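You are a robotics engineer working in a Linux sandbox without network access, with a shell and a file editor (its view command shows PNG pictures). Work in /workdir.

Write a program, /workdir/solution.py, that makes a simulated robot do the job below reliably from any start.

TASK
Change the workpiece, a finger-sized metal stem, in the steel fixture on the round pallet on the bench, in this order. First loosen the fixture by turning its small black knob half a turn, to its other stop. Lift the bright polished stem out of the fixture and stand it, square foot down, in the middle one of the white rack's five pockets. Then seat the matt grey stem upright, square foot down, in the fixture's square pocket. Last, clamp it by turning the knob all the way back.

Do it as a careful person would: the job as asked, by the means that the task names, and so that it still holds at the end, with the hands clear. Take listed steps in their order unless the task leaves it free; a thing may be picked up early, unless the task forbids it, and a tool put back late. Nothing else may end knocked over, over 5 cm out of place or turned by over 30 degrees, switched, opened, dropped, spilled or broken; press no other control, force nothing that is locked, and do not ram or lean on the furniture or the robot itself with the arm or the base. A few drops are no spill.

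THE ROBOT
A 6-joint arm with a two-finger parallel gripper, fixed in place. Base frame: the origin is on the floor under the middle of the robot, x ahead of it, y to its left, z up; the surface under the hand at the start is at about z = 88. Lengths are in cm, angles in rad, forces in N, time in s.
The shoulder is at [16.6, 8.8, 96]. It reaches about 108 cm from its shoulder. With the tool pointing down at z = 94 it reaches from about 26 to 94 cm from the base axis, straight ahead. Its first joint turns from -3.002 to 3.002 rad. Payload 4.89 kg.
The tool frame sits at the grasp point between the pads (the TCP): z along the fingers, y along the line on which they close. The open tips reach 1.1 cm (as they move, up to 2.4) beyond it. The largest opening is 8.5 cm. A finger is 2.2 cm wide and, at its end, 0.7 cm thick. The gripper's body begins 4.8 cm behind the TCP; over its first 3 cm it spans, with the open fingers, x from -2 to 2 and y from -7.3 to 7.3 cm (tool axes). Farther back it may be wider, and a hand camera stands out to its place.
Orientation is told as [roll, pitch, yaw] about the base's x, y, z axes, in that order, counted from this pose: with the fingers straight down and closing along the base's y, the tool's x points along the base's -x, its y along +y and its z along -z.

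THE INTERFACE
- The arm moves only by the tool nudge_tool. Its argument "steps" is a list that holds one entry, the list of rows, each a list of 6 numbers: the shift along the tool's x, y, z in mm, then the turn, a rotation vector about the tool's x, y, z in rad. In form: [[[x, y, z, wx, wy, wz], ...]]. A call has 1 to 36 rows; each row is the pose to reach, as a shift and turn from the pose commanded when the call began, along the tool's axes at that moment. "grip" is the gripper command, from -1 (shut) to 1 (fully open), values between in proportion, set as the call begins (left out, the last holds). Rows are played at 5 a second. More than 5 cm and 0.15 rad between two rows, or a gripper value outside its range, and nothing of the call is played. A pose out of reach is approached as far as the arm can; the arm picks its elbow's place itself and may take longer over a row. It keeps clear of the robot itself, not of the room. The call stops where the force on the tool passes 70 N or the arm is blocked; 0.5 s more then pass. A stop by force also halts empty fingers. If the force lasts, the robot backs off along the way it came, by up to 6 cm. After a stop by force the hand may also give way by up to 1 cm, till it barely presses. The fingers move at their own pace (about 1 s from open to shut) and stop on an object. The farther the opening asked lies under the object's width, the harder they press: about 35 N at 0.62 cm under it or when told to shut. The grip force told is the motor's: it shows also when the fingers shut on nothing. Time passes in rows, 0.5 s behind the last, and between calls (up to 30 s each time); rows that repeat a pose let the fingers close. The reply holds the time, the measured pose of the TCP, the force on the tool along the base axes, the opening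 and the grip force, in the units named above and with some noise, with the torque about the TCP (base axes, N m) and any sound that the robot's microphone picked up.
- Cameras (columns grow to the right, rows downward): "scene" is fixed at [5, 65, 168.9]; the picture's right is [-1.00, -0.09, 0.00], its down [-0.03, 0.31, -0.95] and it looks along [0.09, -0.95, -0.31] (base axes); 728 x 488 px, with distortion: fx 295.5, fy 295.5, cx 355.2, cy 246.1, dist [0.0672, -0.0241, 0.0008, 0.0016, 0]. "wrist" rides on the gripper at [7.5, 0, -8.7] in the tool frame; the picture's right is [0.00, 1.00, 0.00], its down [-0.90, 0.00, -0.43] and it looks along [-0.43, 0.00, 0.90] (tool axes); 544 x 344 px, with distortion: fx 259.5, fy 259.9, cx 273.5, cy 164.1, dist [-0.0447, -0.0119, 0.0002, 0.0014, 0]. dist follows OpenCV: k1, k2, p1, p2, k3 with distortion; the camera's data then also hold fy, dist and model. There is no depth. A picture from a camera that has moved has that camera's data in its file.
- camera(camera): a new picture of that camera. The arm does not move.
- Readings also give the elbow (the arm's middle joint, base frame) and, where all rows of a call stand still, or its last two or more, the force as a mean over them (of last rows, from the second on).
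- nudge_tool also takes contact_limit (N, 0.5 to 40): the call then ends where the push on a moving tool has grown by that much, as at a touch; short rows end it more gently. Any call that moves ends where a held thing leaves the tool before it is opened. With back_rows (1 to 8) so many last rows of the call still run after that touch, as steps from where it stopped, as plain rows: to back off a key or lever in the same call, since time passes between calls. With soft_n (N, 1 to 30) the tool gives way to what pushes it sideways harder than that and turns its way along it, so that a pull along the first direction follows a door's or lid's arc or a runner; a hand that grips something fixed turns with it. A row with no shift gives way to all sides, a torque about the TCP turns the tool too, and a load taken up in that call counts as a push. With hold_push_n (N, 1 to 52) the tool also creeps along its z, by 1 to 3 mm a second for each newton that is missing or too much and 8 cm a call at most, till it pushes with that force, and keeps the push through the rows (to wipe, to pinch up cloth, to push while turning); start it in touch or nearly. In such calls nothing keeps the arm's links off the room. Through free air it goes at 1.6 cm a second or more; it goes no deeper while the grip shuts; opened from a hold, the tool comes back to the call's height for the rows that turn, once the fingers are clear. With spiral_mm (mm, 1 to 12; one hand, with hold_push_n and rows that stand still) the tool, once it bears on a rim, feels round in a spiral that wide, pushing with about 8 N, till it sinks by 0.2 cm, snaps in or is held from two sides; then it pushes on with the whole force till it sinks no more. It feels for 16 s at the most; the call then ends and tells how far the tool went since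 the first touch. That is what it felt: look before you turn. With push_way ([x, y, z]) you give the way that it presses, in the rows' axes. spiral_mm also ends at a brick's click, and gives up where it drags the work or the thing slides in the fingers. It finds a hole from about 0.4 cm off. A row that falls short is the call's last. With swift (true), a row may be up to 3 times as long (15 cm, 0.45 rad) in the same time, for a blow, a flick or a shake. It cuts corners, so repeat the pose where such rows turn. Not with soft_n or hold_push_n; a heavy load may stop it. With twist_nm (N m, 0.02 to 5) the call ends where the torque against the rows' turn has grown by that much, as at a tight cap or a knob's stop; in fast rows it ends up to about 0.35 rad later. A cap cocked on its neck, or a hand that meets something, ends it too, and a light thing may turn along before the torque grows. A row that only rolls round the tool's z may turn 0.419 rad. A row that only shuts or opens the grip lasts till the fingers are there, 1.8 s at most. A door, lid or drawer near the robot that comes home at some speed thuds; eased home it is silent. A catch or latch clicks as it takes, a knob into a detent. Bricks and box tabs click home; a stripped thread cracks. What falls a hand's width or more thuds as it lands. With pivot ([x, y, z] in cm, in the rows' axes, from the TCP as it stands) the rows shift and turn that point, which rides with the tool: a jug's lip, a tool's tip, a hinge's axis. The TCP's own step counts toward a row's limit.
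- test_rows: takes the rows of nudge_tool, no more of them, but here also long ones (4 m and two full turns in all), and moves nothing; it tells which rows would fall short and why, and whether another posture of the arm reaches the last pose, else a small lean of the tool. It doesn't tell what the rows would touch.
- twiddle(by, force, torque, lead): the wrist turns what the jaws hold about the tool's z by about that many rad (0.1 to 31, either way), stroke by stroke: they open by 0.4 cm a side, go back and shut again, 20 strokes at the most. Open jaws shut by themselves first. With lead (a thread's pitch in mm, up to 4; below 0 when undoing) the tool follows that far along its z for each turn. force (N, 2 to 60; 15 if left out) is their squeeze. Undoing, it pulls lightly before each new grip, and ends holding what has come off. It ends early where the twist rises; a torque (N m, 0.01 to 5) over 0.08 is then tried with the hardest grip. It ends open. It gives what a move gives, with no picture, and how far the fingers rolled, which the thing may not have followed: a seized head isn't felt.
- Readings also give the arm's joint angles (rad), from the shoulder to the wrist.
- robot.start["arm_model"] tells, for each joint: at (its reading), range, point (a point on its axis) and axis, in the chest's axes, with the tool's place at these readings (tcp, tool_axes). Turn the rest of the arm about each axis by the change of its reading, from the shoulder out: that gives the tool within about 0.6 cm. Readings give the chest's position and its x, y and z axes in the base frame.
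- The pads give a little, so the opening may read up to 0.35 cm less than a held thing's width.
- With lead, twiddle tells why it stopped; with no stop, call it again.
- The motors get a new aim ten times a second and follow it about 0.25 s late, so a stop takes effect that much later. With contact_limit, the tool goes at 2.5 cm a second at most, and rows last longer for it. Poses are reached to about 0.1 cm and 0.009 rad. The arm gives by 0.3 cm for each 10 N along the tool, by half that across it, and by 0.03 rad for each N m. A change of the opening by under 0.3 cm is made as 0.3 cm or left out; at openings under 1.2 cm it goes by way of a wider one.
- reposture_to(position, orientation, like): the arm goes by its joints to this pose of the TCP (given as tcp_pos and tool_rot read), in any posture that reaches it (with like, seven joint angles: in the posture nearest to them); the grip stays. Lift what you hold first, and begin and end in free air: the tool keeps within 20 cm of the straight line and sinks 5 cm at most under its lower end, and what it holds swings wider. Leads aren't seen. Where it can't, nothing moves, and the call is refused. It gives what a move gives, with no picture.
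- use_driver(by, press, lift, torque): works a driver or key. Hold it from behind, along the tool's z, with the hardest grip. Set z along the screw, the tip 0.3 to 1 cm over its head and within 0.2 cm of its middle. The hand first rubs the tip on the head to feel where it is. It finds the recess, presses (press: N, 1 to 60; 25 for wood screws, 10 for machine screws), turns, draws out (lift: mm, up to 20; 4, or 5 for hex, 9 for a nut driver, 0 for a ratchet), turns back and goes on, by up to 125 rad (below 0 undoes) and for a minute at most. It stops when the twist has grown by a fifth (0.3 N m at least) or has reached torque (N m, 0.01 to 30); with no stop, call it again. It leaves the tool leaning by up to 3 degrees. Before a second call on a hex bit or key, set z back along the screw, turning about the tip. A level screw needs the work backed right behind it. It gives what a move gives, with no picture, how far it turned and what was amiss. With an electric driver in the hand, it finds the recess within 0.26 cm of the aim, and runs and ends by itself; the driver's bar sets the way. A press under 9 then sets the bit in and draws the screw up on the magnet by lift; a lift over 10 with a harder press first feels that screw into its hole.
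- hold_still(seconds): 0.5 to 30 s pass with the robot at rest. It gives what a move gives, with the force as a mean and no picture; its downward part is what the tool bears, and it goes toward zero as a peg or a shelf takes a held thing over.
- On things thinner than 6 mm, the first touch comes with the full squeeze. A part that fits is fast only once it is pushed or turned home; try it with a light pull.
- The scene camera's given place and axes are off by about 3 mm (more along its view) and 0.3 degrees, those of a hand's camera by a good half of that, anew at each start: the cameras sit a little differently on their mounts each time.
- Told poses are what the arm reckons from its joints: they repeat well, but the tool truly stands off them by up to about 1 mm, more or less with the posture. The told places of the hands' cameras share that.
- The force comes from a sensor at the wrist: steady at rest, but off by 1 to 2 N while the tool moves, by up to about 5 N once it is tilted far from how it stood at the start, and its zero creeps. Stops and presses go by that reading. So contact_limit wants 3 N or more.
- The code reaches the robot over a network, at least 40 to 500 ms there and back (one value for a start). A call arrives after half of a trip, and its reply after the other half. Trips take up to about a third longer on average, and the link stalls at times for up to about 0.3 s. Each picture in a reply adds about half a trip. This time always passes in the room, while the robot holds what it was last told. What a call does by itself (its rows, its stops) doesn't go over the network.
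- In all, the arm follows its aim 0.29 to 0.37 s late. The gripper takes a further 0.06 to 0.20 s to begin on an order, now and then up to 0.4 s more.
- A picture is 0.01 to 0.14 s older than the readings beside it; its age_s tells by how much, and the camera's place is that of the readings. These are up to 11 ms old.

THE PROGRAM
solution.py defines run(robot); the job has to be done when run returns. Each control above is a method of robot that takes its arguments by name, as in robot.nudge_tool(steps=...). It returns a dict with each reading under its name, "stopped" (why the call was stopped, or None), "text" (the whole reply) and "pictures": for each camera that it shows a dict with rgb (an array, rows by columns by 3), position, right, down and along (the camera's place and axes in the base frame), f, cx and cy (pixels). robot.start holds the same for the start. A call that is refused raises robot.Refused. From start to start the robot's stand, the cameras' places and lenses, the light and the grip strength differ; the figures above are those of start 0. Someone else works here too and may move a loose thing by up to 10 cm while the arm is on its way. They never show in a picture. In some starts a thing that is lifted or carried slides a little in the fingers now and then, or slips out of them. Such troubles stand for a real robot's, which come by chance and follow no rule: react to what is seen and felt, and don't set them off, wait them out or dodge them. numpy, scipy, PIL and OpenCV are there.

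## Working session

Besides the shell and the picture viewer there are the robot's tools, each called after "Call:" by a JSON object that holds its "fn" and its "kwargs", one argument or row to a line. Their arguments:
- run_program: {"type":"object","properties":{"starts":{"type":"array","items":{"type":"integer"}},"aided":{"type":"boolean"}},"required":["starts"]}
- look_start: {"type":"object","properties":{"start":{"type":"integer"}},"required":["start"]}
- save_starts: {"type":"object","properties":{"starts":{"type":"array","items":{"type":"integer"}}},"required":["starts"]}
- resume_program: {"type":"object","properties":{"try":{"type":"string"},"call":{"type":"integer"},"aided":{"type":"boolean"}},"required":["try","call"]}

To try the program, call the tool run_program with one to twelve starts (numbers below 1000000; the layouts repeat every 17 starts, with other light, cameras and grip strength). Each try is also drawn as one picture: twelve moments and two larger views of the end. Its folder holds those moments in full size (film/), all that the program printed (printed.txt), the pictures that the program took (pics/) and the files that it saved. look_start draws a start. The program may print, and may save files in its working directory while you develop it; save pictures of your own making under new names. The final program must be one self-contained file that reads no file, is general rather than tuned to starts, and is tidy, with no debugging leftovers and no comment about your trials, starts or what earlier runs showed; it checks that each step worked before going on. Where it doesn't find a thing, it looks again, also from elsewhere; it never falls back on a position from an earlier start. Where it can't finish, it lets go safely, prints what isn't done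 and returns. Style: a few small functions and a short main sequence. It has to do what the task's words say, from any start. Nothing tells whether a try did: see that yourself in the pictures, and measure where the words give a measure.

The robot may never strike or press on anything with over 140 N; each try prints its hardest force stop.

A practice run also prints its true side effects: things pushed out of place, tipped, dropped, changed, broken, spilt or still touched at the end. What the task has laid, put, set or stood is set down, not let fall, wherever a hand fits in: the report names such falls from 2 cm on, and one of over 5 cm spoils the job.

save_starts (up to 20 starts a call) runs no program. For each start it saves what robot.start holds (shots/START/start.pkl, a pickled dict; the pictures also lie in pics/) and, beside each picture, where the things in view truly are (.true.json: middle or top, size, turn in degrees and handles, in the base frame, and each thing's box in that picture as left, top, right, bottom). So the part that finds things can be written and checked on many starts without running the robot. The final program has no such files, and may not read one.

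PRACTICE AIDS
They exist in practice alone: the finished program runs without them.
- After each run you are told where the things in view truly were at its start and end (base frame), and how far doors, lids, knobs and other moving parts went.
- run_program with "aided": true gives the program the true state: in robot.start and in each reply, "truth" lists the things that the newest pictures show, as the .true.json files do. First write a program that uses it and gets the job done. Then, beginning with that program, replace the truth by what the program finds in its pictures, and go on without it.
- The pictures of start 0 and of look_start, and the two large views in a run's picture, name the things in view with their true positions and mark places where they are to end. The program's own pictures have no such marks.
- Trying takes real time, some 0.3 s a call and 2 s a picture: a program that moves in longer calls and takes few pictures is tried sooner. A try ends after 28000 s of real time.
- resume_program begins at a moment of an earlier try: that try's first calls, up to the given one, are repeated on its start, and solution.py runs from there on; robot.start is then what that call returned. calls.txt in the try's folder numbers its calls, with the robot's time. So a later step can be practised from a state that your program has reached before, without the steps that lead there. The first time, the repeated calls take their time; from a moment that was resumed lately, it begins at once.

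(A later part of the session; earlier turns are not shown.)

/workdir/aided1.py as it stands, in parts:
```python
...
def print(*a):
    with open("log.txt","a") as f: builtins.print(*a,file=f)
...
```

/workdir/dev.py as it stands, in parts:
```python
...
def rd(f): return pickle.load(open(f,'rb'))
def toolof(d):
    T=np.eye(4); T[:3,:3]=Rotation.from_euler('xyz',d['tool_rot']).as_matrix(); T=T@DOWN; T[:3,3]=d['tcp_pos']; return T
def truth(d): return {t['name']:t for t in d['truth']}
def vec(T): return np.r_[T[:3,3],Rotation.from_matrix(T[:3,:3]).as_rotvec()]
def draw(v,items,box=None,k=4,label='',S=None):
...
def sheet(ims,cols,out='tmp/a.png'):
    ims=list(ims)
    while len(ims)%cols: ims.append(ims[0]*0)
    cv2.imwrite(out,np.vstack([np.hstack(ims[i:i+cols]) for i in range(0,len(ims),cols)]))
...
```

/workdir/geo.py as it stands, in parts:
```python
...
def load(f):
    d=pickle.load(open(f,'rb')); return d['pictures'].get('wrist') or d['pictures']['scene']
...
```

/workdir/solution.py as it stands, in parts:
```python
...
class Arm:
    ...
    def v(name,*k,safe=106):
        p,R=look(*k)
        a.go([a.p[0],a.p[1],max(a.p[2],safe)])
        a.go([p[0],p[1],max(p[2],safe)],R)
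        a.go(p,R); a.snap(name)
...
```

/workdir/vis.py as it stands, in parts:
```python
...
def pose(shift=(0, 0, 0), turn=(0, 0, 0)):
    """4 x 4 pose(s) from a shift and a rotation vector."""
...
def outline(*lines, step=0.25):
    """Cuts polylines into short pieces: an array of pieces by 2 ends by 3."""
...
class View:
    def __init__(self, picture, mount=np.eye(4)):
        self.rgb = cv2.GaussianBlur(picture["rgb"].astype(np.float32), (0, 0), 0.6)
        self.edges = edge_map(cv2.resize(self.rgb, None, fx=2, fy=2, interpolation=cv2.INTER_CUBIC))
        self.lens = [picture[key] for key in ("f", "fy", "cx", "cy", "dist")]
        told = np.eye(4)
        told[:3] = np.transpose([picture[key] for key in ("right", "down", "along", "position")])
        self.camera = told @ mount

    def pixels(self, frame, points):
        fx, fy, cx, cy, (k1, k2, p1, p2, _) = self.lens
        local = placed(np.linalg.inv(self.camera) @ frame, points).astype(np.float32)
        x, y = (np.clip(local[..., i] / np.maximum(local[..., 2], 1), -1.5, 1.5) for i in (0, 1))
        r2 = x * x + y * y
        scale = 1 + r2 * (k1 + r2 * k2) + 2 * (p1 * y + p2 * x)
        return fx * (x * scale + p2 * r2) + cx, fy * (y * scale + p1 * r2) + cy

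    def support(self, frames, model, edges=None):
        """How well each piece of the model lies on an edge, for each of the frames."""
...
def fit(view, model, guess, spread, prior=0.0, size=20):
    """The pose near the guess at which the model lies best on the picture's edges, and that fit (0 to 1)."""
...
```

View /workdir/tmp/a.png

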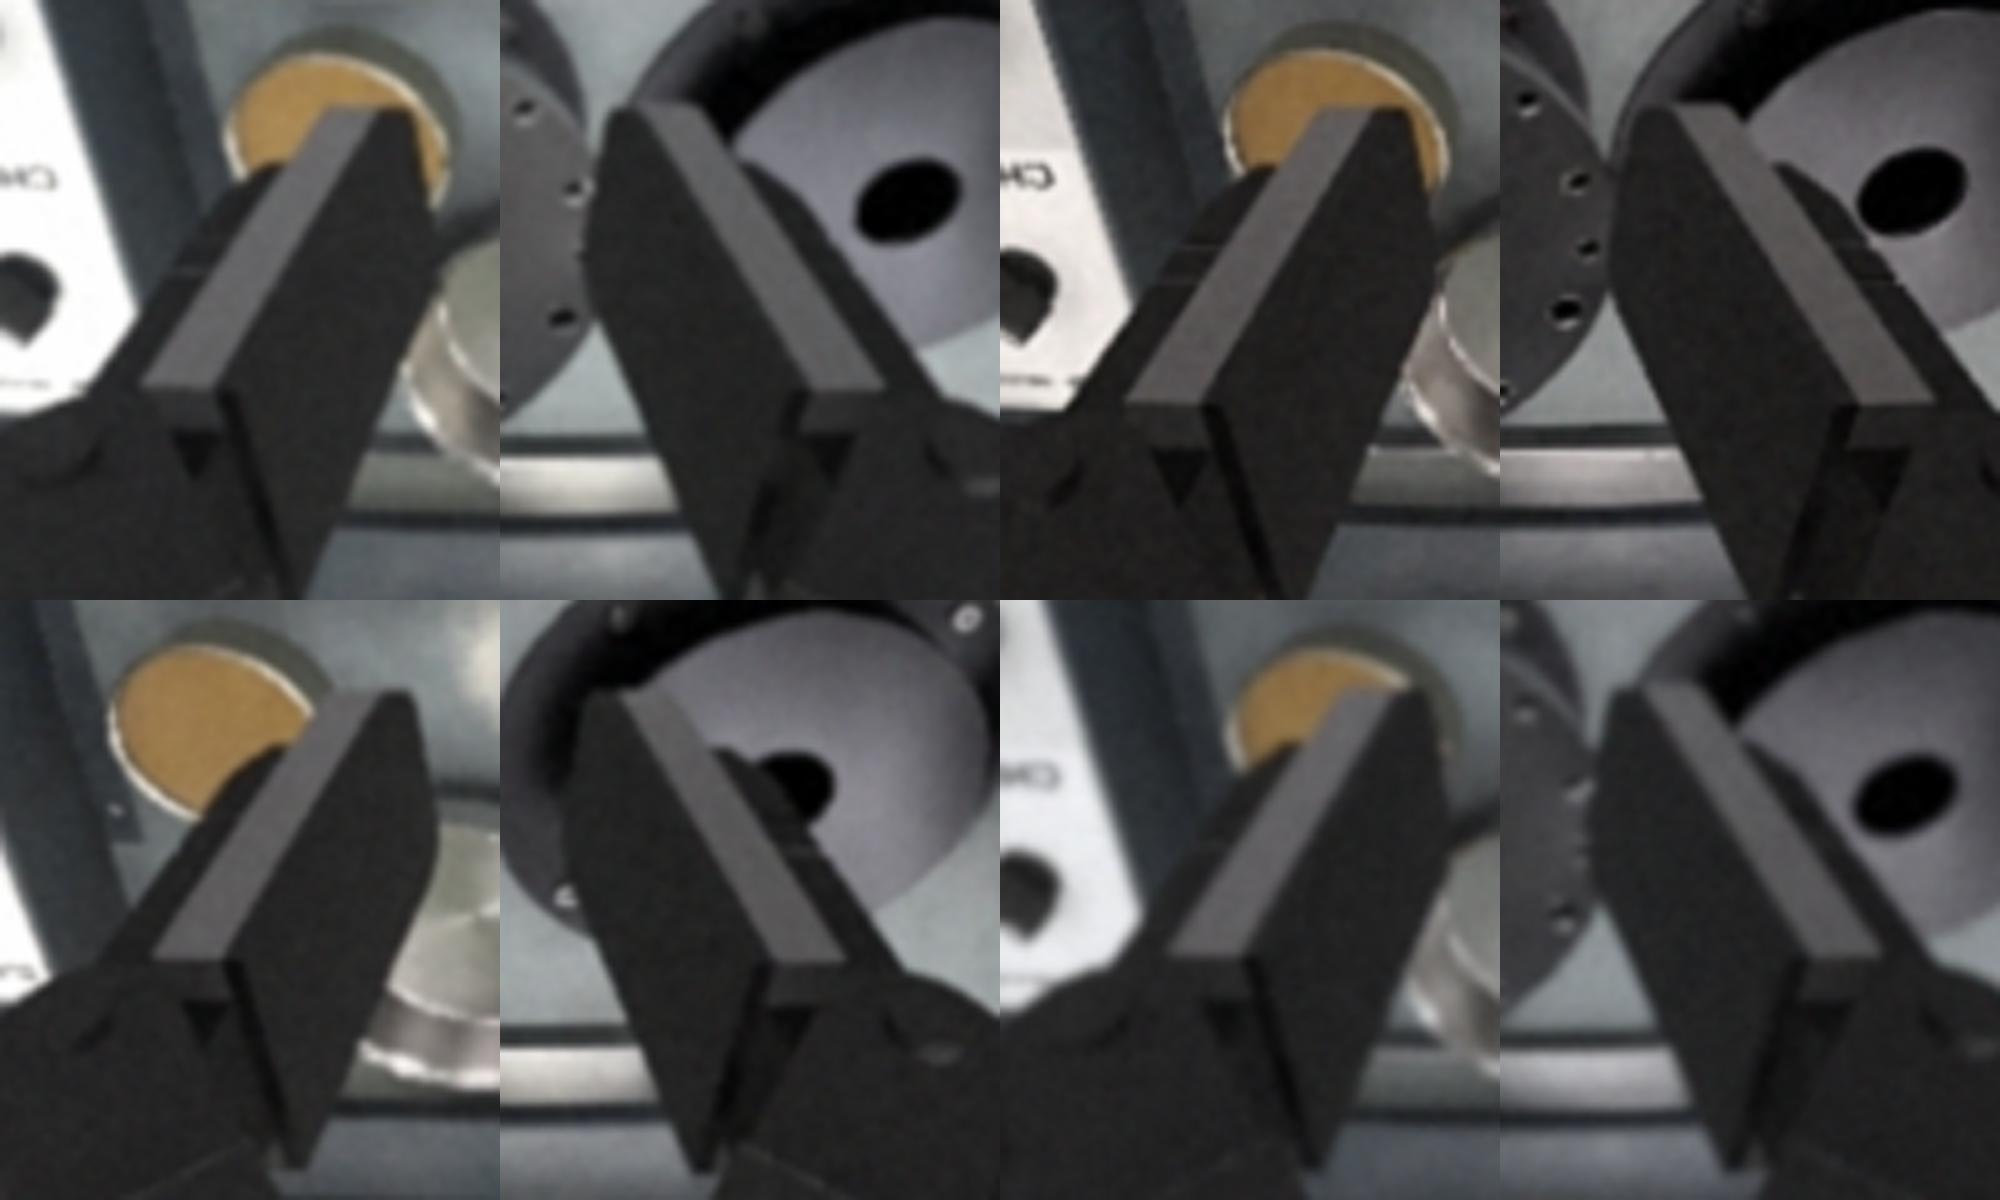

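```bash
cd /workdir; cat > t2.py <<'E'
from dev import *
from scipy.optimize import minimize
import time
def pads(q):
    xs,yi,yo,zt,zb,xf,yf,zb2=q
    L=[]
    for s in (-1,1):
        L+=[[(xs,s*yi,zt),(xs,s*yi,zb),(xs,s*yo,zb),(xs,s*yo,zt),(xs,s*yi,zt)],[(0.8,s*yf,zt),(xf,s*yf,zt),(xf,s*yf,zb2)]]
    out=[]
    for l in L:
        for a,b in zip(l[:-1],l[1:]):
            e=np.linspace(a,b,9)[1:-1]; out+=list(zip(e[:-1],e[1:]))
    return np.array(out)
q=np.array([1.1,4.3,4.8,1.08,-2.3,-1.1,4.17,-2.3])
D=[rd(f'shots/{s}/start.pkl') for s in range(17)]
V=[View(d['pictures']['wrist']) for d in D]; T=[toolof(d) for d in D]
print([d['gripper_width'] for d in D])
for it in range(4):
    t=time.time()
    F=[fit(v,pads(q),t_,[.5,.5,.5,.012,.012,.012],0.01) for v,t_ in zip(V,T)]
    E=np.array([vec(np.linalg.inv(t_)@f[0]) for t_,f in zip(T,F)]); print(E.mean(0),E.std(0),np.round([f[1] for f in F],2),time.time()-t)
    G=[f[0]@pose(-E.mean(0)[:3],-E.mean(0)[3:]) if it<2 else f[0] for f in F]
    r=minimize(lambda q:-np.mean([v.support(g[None],pads(np.r_[q[:7],-2.3])).mean() for v,g in zip(V,G)]),q,method='Powell',bounds=[(a-.3,a+.3) for a in q]); q=np.r_[r.x[:7],-2.3]; print(q,r.fun)
print(E)
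sheet([draw(V[i],[(F[i][0],pads(q))],(100,180,445,300),2.8) for i in range(8)],2)
E
python t2.py
```

```text
[8.53, 8.52, 8.51, 8.51, 8.53, 8.53, 8.53, 8.5, 8.52, 8.52, 8.51, 8.51, 8.52, 8.52, 8.5, 8.53, 8.53]Traceback (most recent call last):
  File "/workdir/t2.py", line 20, in <module>
    F=[fit(v,pads(q),t_,[.5,.5,.5,.012,.012,.012],0.01) for v,t_ in zip(V,T)]
       ~~~^^^^^^^^^^^^^^^^^^^^^^^^^^^^^^^^^^^^^^^^^^^^^
  File "/workdir/vis.py", line 82, in fit
    best = differential_evolution(cost, [(-1, 1)] * len(free), strategy="randtobest1bin", popsize=size, maxiter=150, tol=0.002, recombination=0.9,
                                  seed=0, polish=False, vectorized=True, updating="deferred")
    return fun(*args, **kwargs)
    ret = solver.solve()
    self._calculate_population_energies(
    ~~~~~~~~~~~~~~~~~~~~~~~~~~~~~~~~~~~^
        self.population[self.feasible]))
        ^^^^^^^^^^^^^^^^^^^^^^^^^^^^^^^
    self._mapwrapper(self.func, parameters_pop[0:S])
    ~~~~~~~~~~~~~~~~^^^^^^^^^^^^^^^^^^^^^^^^^^^^^^^^
    return self._mapfunc(func, iterable)
           ~~~~~~~~~~~~~^^^^^^^^^^^^^^^^
    return np.atleast_1d(func(x.T))
                         ~~~~^^^^^
    return self.f(x, *self.args)
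           ~~~~~~^^^^^^^^^^^^^^^
  File "/workdir/vis.py", line 80, in cost
    return prior * (steps ** 2).sum(0) - view.support(frames(steps), model).mean(1)
                                         ~~~~~~~~~~~~^^^^^^^^^^^^^^^^^^^^^^
  File "/workdir/vis.py", line 64, in support
    found = cv2.remap(self.edges if edges is None else edges, u0 + u1 + 0.5, v0 + v1 + 0.5, cv2.INTER_LINEAR)
cv2.error: OpenCV(4.12.0) /io/opencv/modules/imgproc/src/imgwarp.cpp:1821: error: (-215:Assertion failed) ((map1.type() == CV_32FC2 || map1.type() == CV_16SC2) && map2.empty()) || (map1.type() == CV_32FC1 && map2.type() == CV_32FC1) in function 'remap'
```

View /workdir/tmp/a.png

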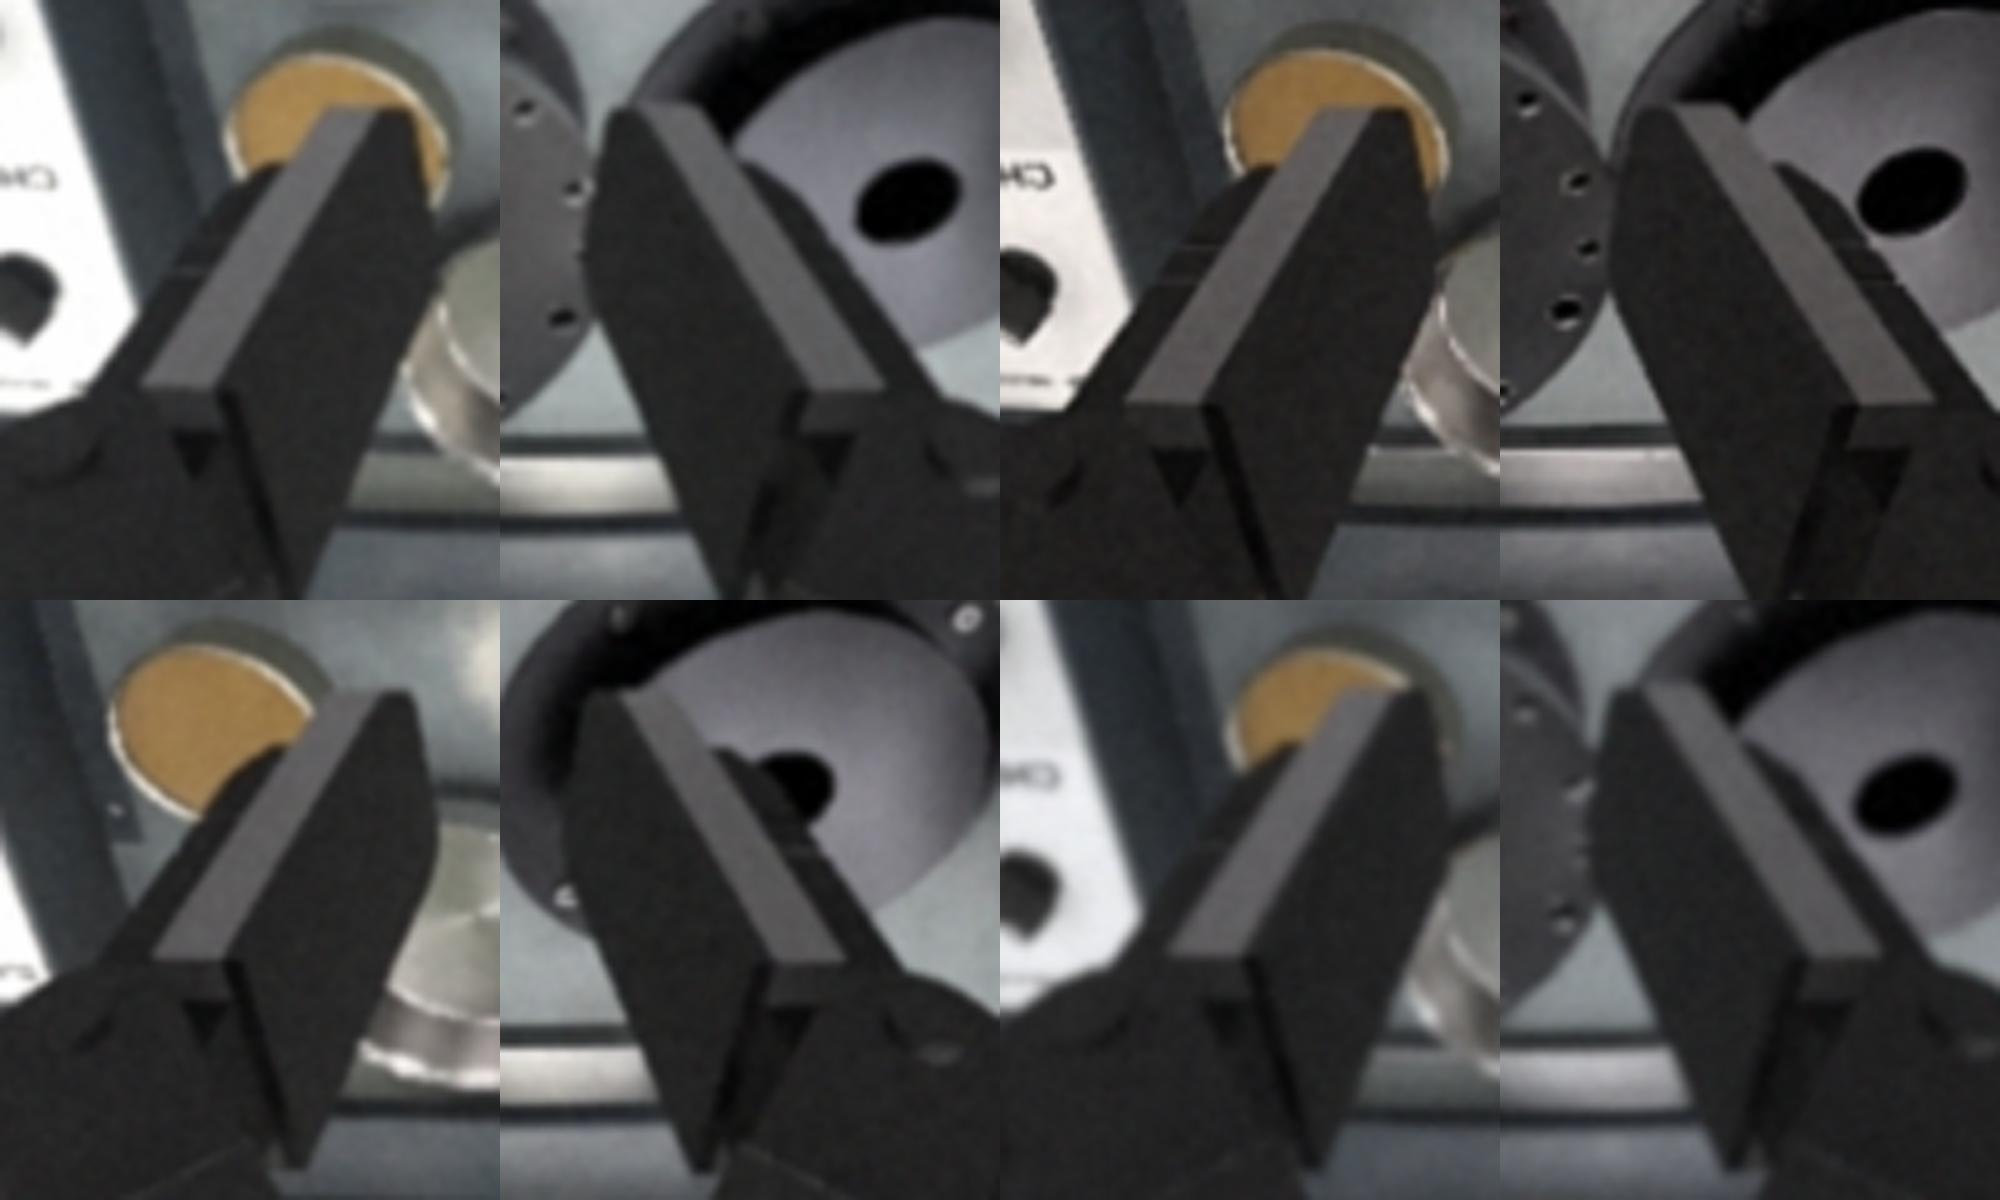

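```bash
cd /workdir; python - <<'E'
s=open('vis.py').read()
s=s.replace('''self.lens = [picture[key] for key in ("f", "fy", "cx", "cy", "dist")]''','''self.lens = np.float32([picture["f"], picture["fy"], picture["cx"], picture["cy"], *picture["dist"][:4]])''').replace("fx, fy, cx, cy, (k1, k2, p1, p2, _) = self.lens","fx, fy, cx, cy, k1, k2, p1, p2 = self.lens")
open('vis.py','w').write(s)
E
python t2.py 2>&1 | tail -32
```

```text
[8.53, 8.52, 8.51, 8.51, 8.53, 8.53, 8.53, 8.5, 8.52, 8.52, 8.51, 8.51, 8.52, 8.52, 8.5, 8.53, 8.53]
[ 0.147 -0.05  -0.248  0.001 -0.004  0.002] [0.133 0.091 0.169 0.003 0.006 0.003] [0.59 0.55 0.59 0.44 0.57 0.57 0.52 0.59 0.57 0.58 0.54 0.61 0.58 0.55 0.53 0.5  0.56] 1.2864773273468018
[ 1.17   4.407  4.808  0.94  -2.456 -0.978  4.143 -2.3  ] -0.40948
[-0.013 -0.063 -0.079  0.001 -0.003  0.002] [0.149 0.089 0.196 0.003 0.005 0.003] [0.49 0.43 0.48 0.45 0.47 0.46 0.47 0.49 0.48 0.49 0.46 0.53 0.5  0.49 0.48 0.45 0.45] 1.1708133220672607
[ 1.092  4.524  4.908  0.95  -2.463 -0.798  4.109 -2.3  ] -0.4537868
[ 0.014 -0.046 -0.026  0.001 -0.003  0.002] [0.142 0.091 0.187 0.003 0.004 0.003] [0.54 0.54 0.58 0.53 0.55 0.57 0.53 0.54 0.58 0.59 0.59 0.61 0.58 0.61 0.56 0.54 0.55] 1.03849196434021
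[ 0.914  4.524  5.049  0.944 -2.649 -0.796  4.108 -2.3  ] -0.48590252
[ 0.008 -0.044  0.225  0.    -0.006  0.002] [0.144 0.099 0.181 0.003 0.006 0.002] [0.6  0.59 0.59 0.5  0.6  0.51 0.48 0.57 0.57 0.51 0.56 0.6  0.51 0.55 0.54 0.51 0.59] 1.177499532699585
[ 0.914  4.524  5.049  0.911 -2.645 -0.794  4.238 -2.3  ] -0.51266325
[[ 0.008  0.045  0.388 -0.001 -0.012  0.001]
 [-0.016  0.044  0.393  0.006  0.     0.004]
 [ 0.053 -0.208  0.3   -0.002 -0.012  0.002]
 [ 0.225  0.042  0.057  0.001 -0.012  0.   ]
 [ 0.042  0.042  0.253 -0.001 -0.007  0.001]
 [-0.125 -0.144  0.411 -0.     0.003  0.003]
 [ 0.065  0.026  0.463 -0.007  0.004  0.007]
 [-0.109 -0.033  0.36   0.005 -0.01   0.005]
 [ 0.201  0.046  0.198  0.005 -0.011  0.001]
 [ 0.066 -0.106 -0.075 -0.003  0.003  0.001]
 [ 0.082 -0.21   0.358 -0.003 -0.012  0.001]
 [-0.077  0.027  0.199 -0.001 -0.012  0.003]
 [-0.333 -0.031  0.221  0.002 -0.001  0.004]
 [-0.207  0.024  0.139 -0.    -0.012  0.002]
 [ 0.002 -0.225  0.35  -0.001 -0.007  0.001]
 [ 0.234  0.032 -0.207  0.002 -0.002  0.003]
 [ 0.033 -0.12   0.02   0.003 -0.007 -0.003]]
```

```bash
cd /workdir; cat >> vis.py <<'E'


def rectangle(x0, x1, y0, y1, z):
    return [(x0, y0, z), (x1, y0, z), (x1, y1, z), (x0, y1, z), (x0, y0, z)]
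E
cat > t3.py <<'E'
from dev import *
from scipy.optimize import minimize
def rack(a=3.25,b=13,c=1.05,d=.85): return outline(rectangle(-a,a,-b,b,0),step=.8)[:], outline(*[rectangle(-c,c,y-d,y+d,0) for y in (-10,-5,0,5,10)],step=.35)
M=np.concatenate(rack())
ims=[];mounts={}
for s in range(12):
    D={n:rd(f'runs/008_start{s}/{n}.pkl') for n in ('o','o2','w0','b4')}
    V={n:View(d['pictures']['wrist']) for n,d in D.items()}; told={n:v.camera.copy() for n,v in V.items()}
    y0=truth(D['o'])['raw rack']['centre'][1]
    W=[pose([58.5,y0,90.4]),pose([68.5,y0,90.4])]
    sp=np.array([.5,.5,.5,.012,.012,.012])
    def cost(st):
        ch=st.T*sp; m=np.linalg.inv(pose(ch[:,:3],ch[:,3:])); c=0
        for n,v in V.items():
            for w in W: c=c-v.support(told[n]@m@np.linalg.inv(told[n])@w,M).mean(1)/8
        return c+0.01*(st**2).sum(0)
    r=differential_evolution(cost,[(-1,1)]*6,popsize=15,maxiter=150,tol=1e-4,seed=0,polish=False,vectorized=True,updating='deferred',recombination=.9,strategy='randtobest1bin')
    ch=r.x*sp; print(s,ch,round(r.fun,3)); mounts[s]=ch
    if s in(0,6):
        for n in ('o','w0'):
            v=View(D[n]['pictures']['wrist'],pose(ch[:3],ch[3:])); ims.append(draw(v,[(w,M) for w in W],S=(960,560)))
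print(np.mean(list(mounts.values()),0),np.std(list(mounts.values()),0))
pickle.dump(mounts,open('tmp/wmounts.pkl','wb')); sheet(ims,2)
E
python t3.py
```

```text
0 [ 0.029  0.187 -0.251  0.002 -0.    -0.001] -0.754
1 [-0.061  0.117 -0.288  0.002  0.003  0.002] -0.769
2 [ 0.215  0.077 -0.146 -0.002  0.    -0.004] -0.753
3 [-0.017  0.171  0.125 -0.004  0.001  0.002] -0.758
4 [-0.071  0.094 -0.125 -0.002  0.003 -0.002] -0.778
5 [ 0.14   0.152 -0.5   -0.003  0.003  0.   ] -0.697
6 [-0.068  0.22  -0.406  0.002  0.001 -0.   ] -0.727
7 [-0.01   0.056 -0.213 -0.002  0.002  0.001] -0.747
8 [ 0.029  0.274 -0.027 -0.001  0.001  0.004] -0.775
9 [ 0.135  0.154 -0.115 -0.    -0.001 -0.   ] -0.779
10 [ 0.16   0.198 -0.223 -0.001 -0.001 -0.003] -0.77
11 [-0.002  0.041 -0.132  0.001 -0.001 -0.003] -0.773
[ 0.04   0.145 -0.192 -0.001  0.001 -0.   ] [0.094 0.067 0.158 0.002 0.001 0.002]
```

View /workdir/tmp/a.png

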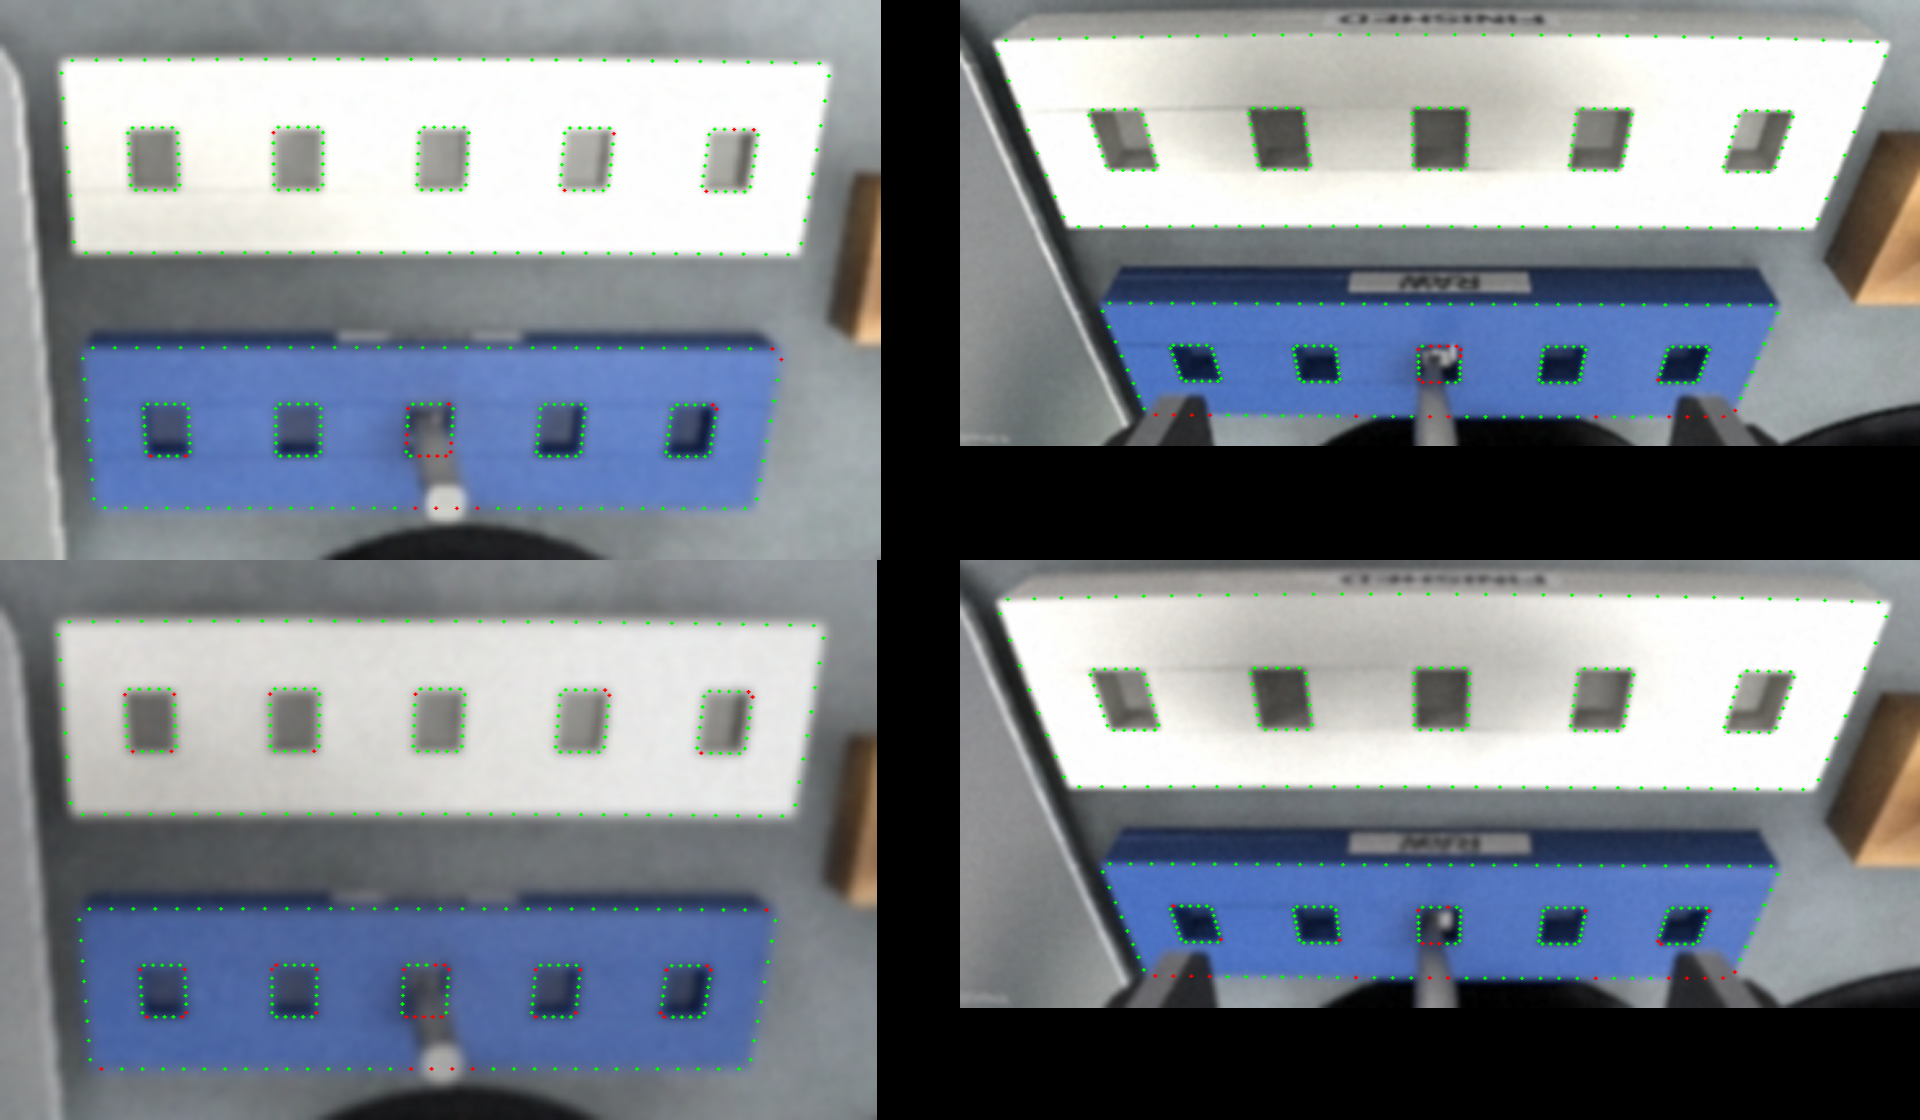

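```bash
cd /workdir; cat > t4.py <<'E'
from dev import *
M=np.concatenate([outline(rectangle(-3.25,3.25,-13,13,0),step=.8), outline(*[rectangle(-1.05,1.05,y-.85,y+.85,0) for y in (-10,-5,0,5,10)],step=.35)])
P=outline(*[rectangle(-1.05,1.05,y-.85,y+.85,0) for y in (-10,-5,0,5,10)],step=.35)
for n,x in (('o',58.5),('o',68.5),('o2',58.5),('o2',68.5),('w0',58.5),('w0',68.5),('b4',58.5),('b5',58.5),('m0',68.5),('m2',68.5)):
  for MM in (M,P):
    E=[]
    for s in range(12):
        d=rd(f'runs/008_start{s}/{n}.pkl'); v=View(d['pictures']['wrist']); y0=truth(rd(f'runs/008_start{s}/o.pkl'))['raw rack']['centre'][1]
        W=pose([x,y0,90.4]); T,q=fit(v,MM,W,[.8,.8,1,0,0,.03],size=40); E.append(vec(np.linalg.inv(W)@T)[[0,1,2,5]])
    print(n,x,np.median(E,0),np.std(E,0),np.array(E)[:,2].round(2))
E
python t4.py
```

```text
o 58.5 [-0.042 -0.086 -0.182 -0.   ] [0.142 0.077 0.159 0.002] [-0.22 -0.27 -0.19  0.02 -0.14 -0.64 -0.41 -0.18 -0.12 -0.16 -0.23 -0.1 ]
o 58.5 [-0.035 -0.088 -0.251 -0.   ] [0.143 0.078 0.182 0.002] [-0.38 -0.3  -0.25  0.01 -0.15 -0.67 -0.57 -0.25 -0.21 -0.16 -0.34 -0.13]
o 68.5 [-0.041 -0.075 -0.278 -0.   ] [0.139 0.08  0.168 0.002] [-0.29 -0.3  -0.26 -0.07 -0.25 -0.73 -0.5  -0.3  -0.24 -0.22 -0.38 -0.11]
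o 68.5 [-0.046 -0.078 -0.287 -0.   ] [0.139 0.081 0.187 0.003] [-0.35 -0.31 -0.26 -0.   -0.21 -0.74 -0.49 -0.32 -0.23 -0.14 -0.36 -0.07]
o2 58.5 [-0.048 -0.071 -0.172 -0.   ] [0.136 0.088 0.169 0.002] [-0.26 -0.28 -0.16 -0.01 -0.15 -0.68 -0.41 -0.18 -0.12 -0.14 -0.24 -0.07]
o2 58.5 [-0.021 -0.07  -0.264 -0.   ] [0.144 0.088 0.178 0.003] [-0.39 -0.34 -0.24 -0.04 -0.18 -0.69 -0.58 -0.29 -0.14 -0.19 -0.36 -0.19]
o2 68.5 [-0.023 -0.075 -0.303 -0.   ] [0.134 0.09  0.162 0.002] [-0.35 -0.32 -0.29 -0.11 -0.21 -0.76 -0.46 -0.35 -0.22 -0.22 -0.34 -0.17]
o2 68.5 [-0.03  -0.071 -0.295 -0.   ] [0.134 0.09  0.163 0.003] [-0.34 -0.33 -0.26 -0.06 -0.24 -0.73 -0.43 -0.34 -0.22 -0.18 -0.37 -0.14]
w0 58.5 [ 0.015 -0.027 -0.199 -0.001] [0.141 0.081 0.151 0.002] [-0.27 -0.25 -0.17 -0.04 -0.17 -0.63 -0.43 -0.2  -0.2  -0.18 -0.3  -0.09]
w0 58.5 [ 0.023 -0.023 -0.213 -0.001] [0.148 0.081 0.157 0.003] [-0.32 -0.28 -0.19 -0.03 -0.18 -0.63 -0.48 -0.23 -0.2  -0.18 -0.33 -0.1 ]
w0 68.5 [ 0.011 -0.043 -0.223 -0.001] [0.139 0.084 0.151 0.003] [-0.28 -0.24 -0.19 -0.09 -0.19 -0.68 -0.42 -0.22 -0.23 -0.19 -0.32 -0.11]
w0 68.5 [ 0.019 -0.037 -0.231 -0.001] [0.148 0.085 0.153 0.003] [-0.28 -0.26 -0.21 -0.08 -0.19 -0.67 -0.45 -0.24 -0.22 -0.19 -0.34 -0.1 ]
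b4 58.5 [ 0.024 -0.038 -0.21  -0.   ] [0.148 0.08  0.155 0.002] [-0.28 -0.28 -0.21 -0.07 -0.17 -0.66 -0.45 -0.18 -0.17 -0.21 -0.33 -0.09]
b4 58.5 [ 0.037 -0.035 -0.234 -0.001] [0.155 0.08  0.168 0.002] [-0.34 -0.31 -0.23 -0.05 -0.17 -0.68 -0.53 -0.24 -0.19 -0.21 -0.36 -0.11]
b5 58.5 [ 0.007 -0.011 -0.188 -0.   ] [0.139 0.086 0.159 0.003] [-0.3  -0.24 -0.19 -0.01 -0.16 -0.63 -0.44 -0.18 -0.17 -0.18 -0.33 -0.09]
b5 58.5 [ 0.014 -0.009 -0.193 -0.001] [0.142 0.087 0.162 0.003] [-0.31 -0.25 -0.2  -0.01 -0.16 -0.63 -0.47 -0.19 -0.17 -0.18 -0.34 -0.09]
m0 68.5 [ 0.013 -0.031 -0.217 -0.001] [0.141 0.083 0.142 0.003] [-0.32 -0.27 -0.2  -0.05 -0.18 -0.6  -0.44 -0.2  -0.23 -0.17 -0.28 -0.1 ]
m0 68.5 [ 0.01  -0.026 -0.214 -0.   ] [0.143 0.083 0.145 0.003] [-0.31 -0.26 -0.19 -0.04 -0.18 -0.6  -0.45 -0.2  -0.23 -0.17 -0.29 -0.1 ]
m2 68.5 [ 0.016 -0.031 -0.198 -0.001] [0.135 0.085 0.153 0.003] [-0.27 -0.26 -0.17 -0.03 -0.16 -0.6  -0.46 -0.2  -0.19 -0.14 -0.31 -0.08]
m2 68.5 [ 0.014 -0.027 -0.196 -0.   ] [0.138 0.086 0.155 0.003] [-0.27 -0.26 -0.16 -0.03 -0.15 -0.6  -0.47 -0.2  -0.19 -0.15 -0.31 -0.07]
```

```bash
cd /workdir; cat > t5.py <<'E'
from dev import *
from scipy.optimize import minimize
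W=pickle.load(open('tmp/wmounts.pkl','rb'))
def pads(q):
    xs,yi,yo,zt,zb,xf,yf,xn=q
    L=[]
    for s in (-1,1):
        L+=[[(xs,s*yi,zt),(xs,s*yi,zb),(xs,s*yo,zb),(xs,s*yo,zt),(xs,s*yi,zt)],[(xs,s*yf,zt),(xf,s*yf,zt),(xf,s*yf,-2.0)]]
    out=[]
    for l in L:
        for a,b in zip(l[:-1],l[1:]):
            e=np.linspace(a,b,9)[1:-1]; out+=list(zip(e[:-1],e[1:]))
    return np.array(out)
def avg(files,m=np.eye(4)):
    V=[View(rd(f)['pictures']['wrist'],m) for f in files]; v=V[0]; v.edges=np.mean([a.edges for a in V],0); return v
D=[rd(f'runs/008_start{s}/o.pkl') for s in range(12)]
V=[avg([f'runs/008_start{s}/{n}.pkl' for n in('o','f0','k0','k1')],pose(W[s][:3],W[s][3:])) for s in range(12)]; T=[toolof(d) for d in D]
c=np.array([1.1,4.5,5,1.1,-2.5,-1.,4.25,1]); G=T
for it in range(3):
    def cost(Q): return np.array([-np.mean([v.support(g[None],pads(q)).mean() for v,g in zip(V,G)]) for q in Q.T])
    r=differential_evolution(cost,[(a-.35,a+.35) for a in c[:7]]+[(1,1)],popsize=6,maxiter=40,tol=1e-3,seed=0,polish=False,vectorized=True,updating='deferred',recombination=.9,strategy='randtobest1bin'); q=r.x; print(q,r.fun)
    F=[fit(v,pads(q),t_,[.5,.5,.7,0,0,0.01],0.0,size=40) for v,t_ in zip(V,T)]
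    E=np.array([vec(np.linalg.inv(t_)@f[0]) for t_,f in zip(T,F)]); print(E.mean(0),E.std(0),np.round([f[1] for f in F],2))
    G=[f[0]@pose(-E.mean(0)[:3]) for f in F]; c=q
print(E)
ims=[draw(V[i],[(F[i][0],pads(q))],(100,180,445,300),2.8) for i in (0,5,6,3)]
for f in ('shots/5/start.pkl','runs/008_start5/o.pkl'):
    d=rd(f); v=View(d['pictures']['wrist']); t_=toolof(d); a=fit(v,pads(q),t_,[.5,.5,.7,0,0,0.01],size=40); print(vec(np.linalg.inv(t_)@a[0]),a[1])
sheet(ims,2)
E
python t5.py
```

```text
[ 0.807  4.583  5.113  1.107 -2.449 -1.143  4.27   1.   ] -0.3936694860458374
[ 0.021  0.013  0.017  0.    -0.     0.001] [0.029 0.041 0.066 0.    0.    0.002] [0.67 0.67 0.64 0.67 0.7  0.66 0.62 0.61 0.71 0.68 0.67 0.67]
[ 0.92   4.517  5.047  0.949 -2.512 -0.966  4.208  1.   ] -0.6268957257270813
[-0.005  0.014  0.006  0.    -0.     0.001] [0.029 0.042 0.065 0.    0.    0.001] [0.69 0.68 0.65 0.64 0.7  0.66 0.64 0.63 0.69 0.65 0.68 0.67]
[ 1.073  4.413  4.926  0.73  -2.67  -0.798  4.108  1.   ] -0.6314883828163147
[ 0.     0.013  0.004  0.    -0.     0.001] [0.028 0.041 0.061 0.    0.    0.001] [0.69 0.69 0.65 0.69 0.72 0.65 0.63 0.63 0.74 0.68 0.68 0.69]
[[ 0.007  0.089  0.028 -0.    -0.    -0.   ]
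 [ 0.006  0.003 -0.037  0.    -0.     0.003]
 [ 0.031  0.043  0.013  0.     0.     0.002]
 [-0.009  0.026 -0.02   0.    -0.     0.002]
 [-0.004 -0.018 -0.001  0.    -0.     0.003]
 [-0.02   0.022  0.113  0.    -0.     0.004]
 [ 0.069 -0.049  0.144  0.    -0.    -0.001]
 [-0.035  0.004 -0.004  0.     0.    -0.001]
 [-0.018  0.03  -0.046  0.    -0.     0.001]
 [-0.006  0.057 -0.034  0.     0.     0.001]
 [ 0.02  -0.066 -0.036  0.     0.     0.001]
 [-0.036  0.02  -0.067  0.    -0.     0.   ]]
[-0.124 -0.144  0.639  0.     0.     0.002] 0.7244892716407776
[-0.075 -0.156  0.643 -0.    -0.     0.002] 0.6495863199234009
```

View /workdir/tmp/a.png

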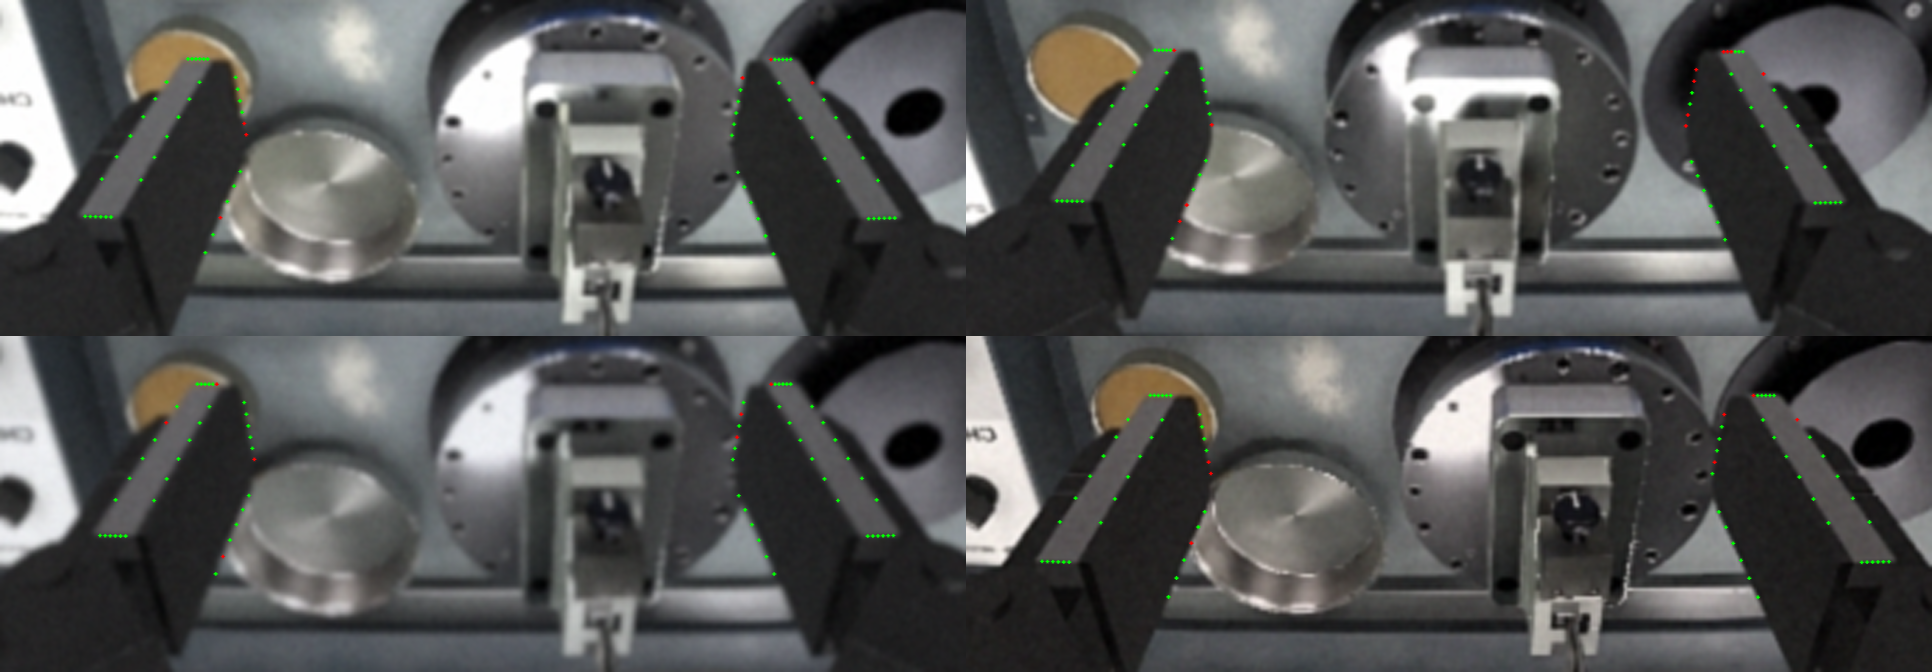

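```bash
cd /workdir; cat > t6.py <<'E'
from dev import *
from scipy.optimize import minimize
W=pickle.load(open('tmp/wmounts.pkl','rb'))
def pads(q):
    xs,yi,yo,zt,zb,xf,yf,zt2=q
    L=[]
    for s in (-1,1):
        L+=[[(xs,s*yi,zt),(xs,s*yi,zb),(xs,s*yo,zb),(xs,s*yo,zt),(xs,s*yi,zt)],[(xs,s*yf,zt2),(xf,s*yf,zt2),(xf,s*yf,-2.0)]]
    out=[]
    for l in L:
        for a,b in zip(l[:-1],l[1:]):
            e=np.linspace(a,b,9)[1:-1]; out+=list(zip(e[:-1],e[1:]))
    return np.array(out)
def avg(files,m=np.eye(4)):
    V=[View(rd(f)['pictures']['wrist'],m) for f in files]; v=V[0]; v.edges=np.mean([a.edges for a in V],0); return v
D=[rd(f'runs/008_start{s}/o.pkl') for s in range(12)]
W[5][2]=-0.58
V=[avg([f'runs/008_start{s}/{n}.pkl' for n in('o','f0','k0','k1')],pose(W[s][:3],W[s][3:])) for s in range(12)]; T=[toolof(d) for d in D]
c=np.array([0.85,4.56,5.1,1.05,-2.46,-1.05,4.26,1.05]); G=T
for it in range(3):
    F=[fit(v,pads(c),t_,[.5,.5,.7,0,0,0.01],0.0,size=40) for v,t_ in zip(V,T)]
    E=np.array([vec(np.linalg.inv(t_)@f[0]) for t_,f in zip(T,F)]); print(E.mean(0),E.std(0),np.round([f[1] for f in F],2))
    G=[f[0]@pose(-E.mean(0)[:3]) for f in F]
    def cost(Q): return np.array([-np.mean([v.support(g[None],pads(q)).mean() for v,g in zip(V,G)]) for q in Q.T])
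    b=[(a-.15,a+.15) for a in c]; b[6]=(4.26,4.26); b[0]=(.85,.85)
    r=differential_evolution(cost,b,popsize=8,maxiter=60,tol=1e-4,seed=0,polish=False,vectorized=True,updating='deferred',recombination=.9,strategy='randtobest1bin'); c=r.x; print(c,r.fun)
E
python t6.py; cat runs/009_start5/solution.py | tail -32
```

```text
[-0.002  0.014  0.014  0.    -0.     0.001] [0.029 0.041 0.058 0.    0.    0.001] [0.67 0.66 0.63 0.61 0.67 0.64 0.64 0.62 0.65 0.63 0.67 0.64]
[ 0.85   4.569  5.097  1.064 -2.448 -1.102  4.26   1.078] -0.6424963474273682
[ 0.001  0.014 -0.001  0.    -0.     0.001] [0.029 0.042 0.057 0.    0.    0.001] [0.69 0.69 0.66 0.69 0.72 0.67 0.64 0.63 0.73 0.68 0.69 0.69]
[ 0.85   4.571  5.098  1.066 -2.448 -1.103  4.26   1.072] -0.6447976231575012
[-0.     0.014  0.001  0.    -0.     0.001] [0.028 0.042 0.058 0.    0.    0.001] [0.69 0.69 0.66 0.69 0.72 0.67 0.64 0.63 0.73 0.69 0.69 0.69]
[ 0.85   4.571  5.098  1.066 -2.448 -1.105  4.26   1.076] -0.6436826586723328
    def snap(s,name,cam="wrist"):
        r=s.robot.camera(camera=cam)
        r={**s.last,**r}
        pickle.dump(r,open(f"{name}.pkl","wb"))
        return r
def truth(r): return {t["name"]:t for t in r["truth"]}
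def look(target,dist,az,el):
    d=np.array([np.cos(el)*np.cos(az),np.cos(el)*np.sin(az),-np.sin(el)])
    R=about([0,0,1],az)@about([0,1,0],-(np.pi/2-el-0.445+0.15))@R0
    return np.array(target)-dist*d-R@np.array([7.5,0,-8.7]),R
def run(robot):
    a=Arm(robot)
    r=robot.nudge_tool(steps=[[[0,0,0,0,0,0]]]); a.last=r; a.sync()
    y=5
    a.go(a.p+[0,0,2]); a.go(a.p+[0,7.5,0]); a.go(a.p+[-10,0,0]); a.snap("h0")
    a.go([a.p[0],a.p[1],96.3],step=0.2,contact_limit=3); a.snap("h1")
    a.grip(8.5); a.go(a.p+[0,0,10])
    T=truth(a.snap("h2")); print(T["matt stem"])
    c=np.array(T["matt stem"]["centre"])
    def v(name,*k,safe=106):
        p,R=look(*k)
        a.go([a.p[0],a.p[1],max(a.p[2],safe)])
        a.go([p[0],p[1],max(p[2],safe)],R)
        a.go(p,R); a.snap(name)
    t=c+[0,0,-1.5]
    for i,(az,el,d) in enumerate([(0,0.75,16),(0,1.1,17),(0.8,0.75,17),(1.57,0.7,17),(1.57,1.1,17),(2.3,0.8,17),(-0.8,0.75,17),(-1.57,0.7,17),(-2.3,0.8,17)]):
        if i==6: a.go([a.p[0],a.p[1],106]); a.go(a.p,R0)
        v(f"s{i}",t,d,az,el)
    a.go([a.p[0],a.p[1],115]); a.go(a.p,R0)
    for i,(az,el,d) in enumerate([(0,0.9,15),(0,1.15,15),(1.57,0.8,16),(0.8,0.8,16),(-0.8,0.8,16),(-1.57,0.8,16)]):
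        v(f"p{i}",[89,y+1.6,102.2],d,az,el,safe=111)
    print(truth(a.snap("end"))) 
```

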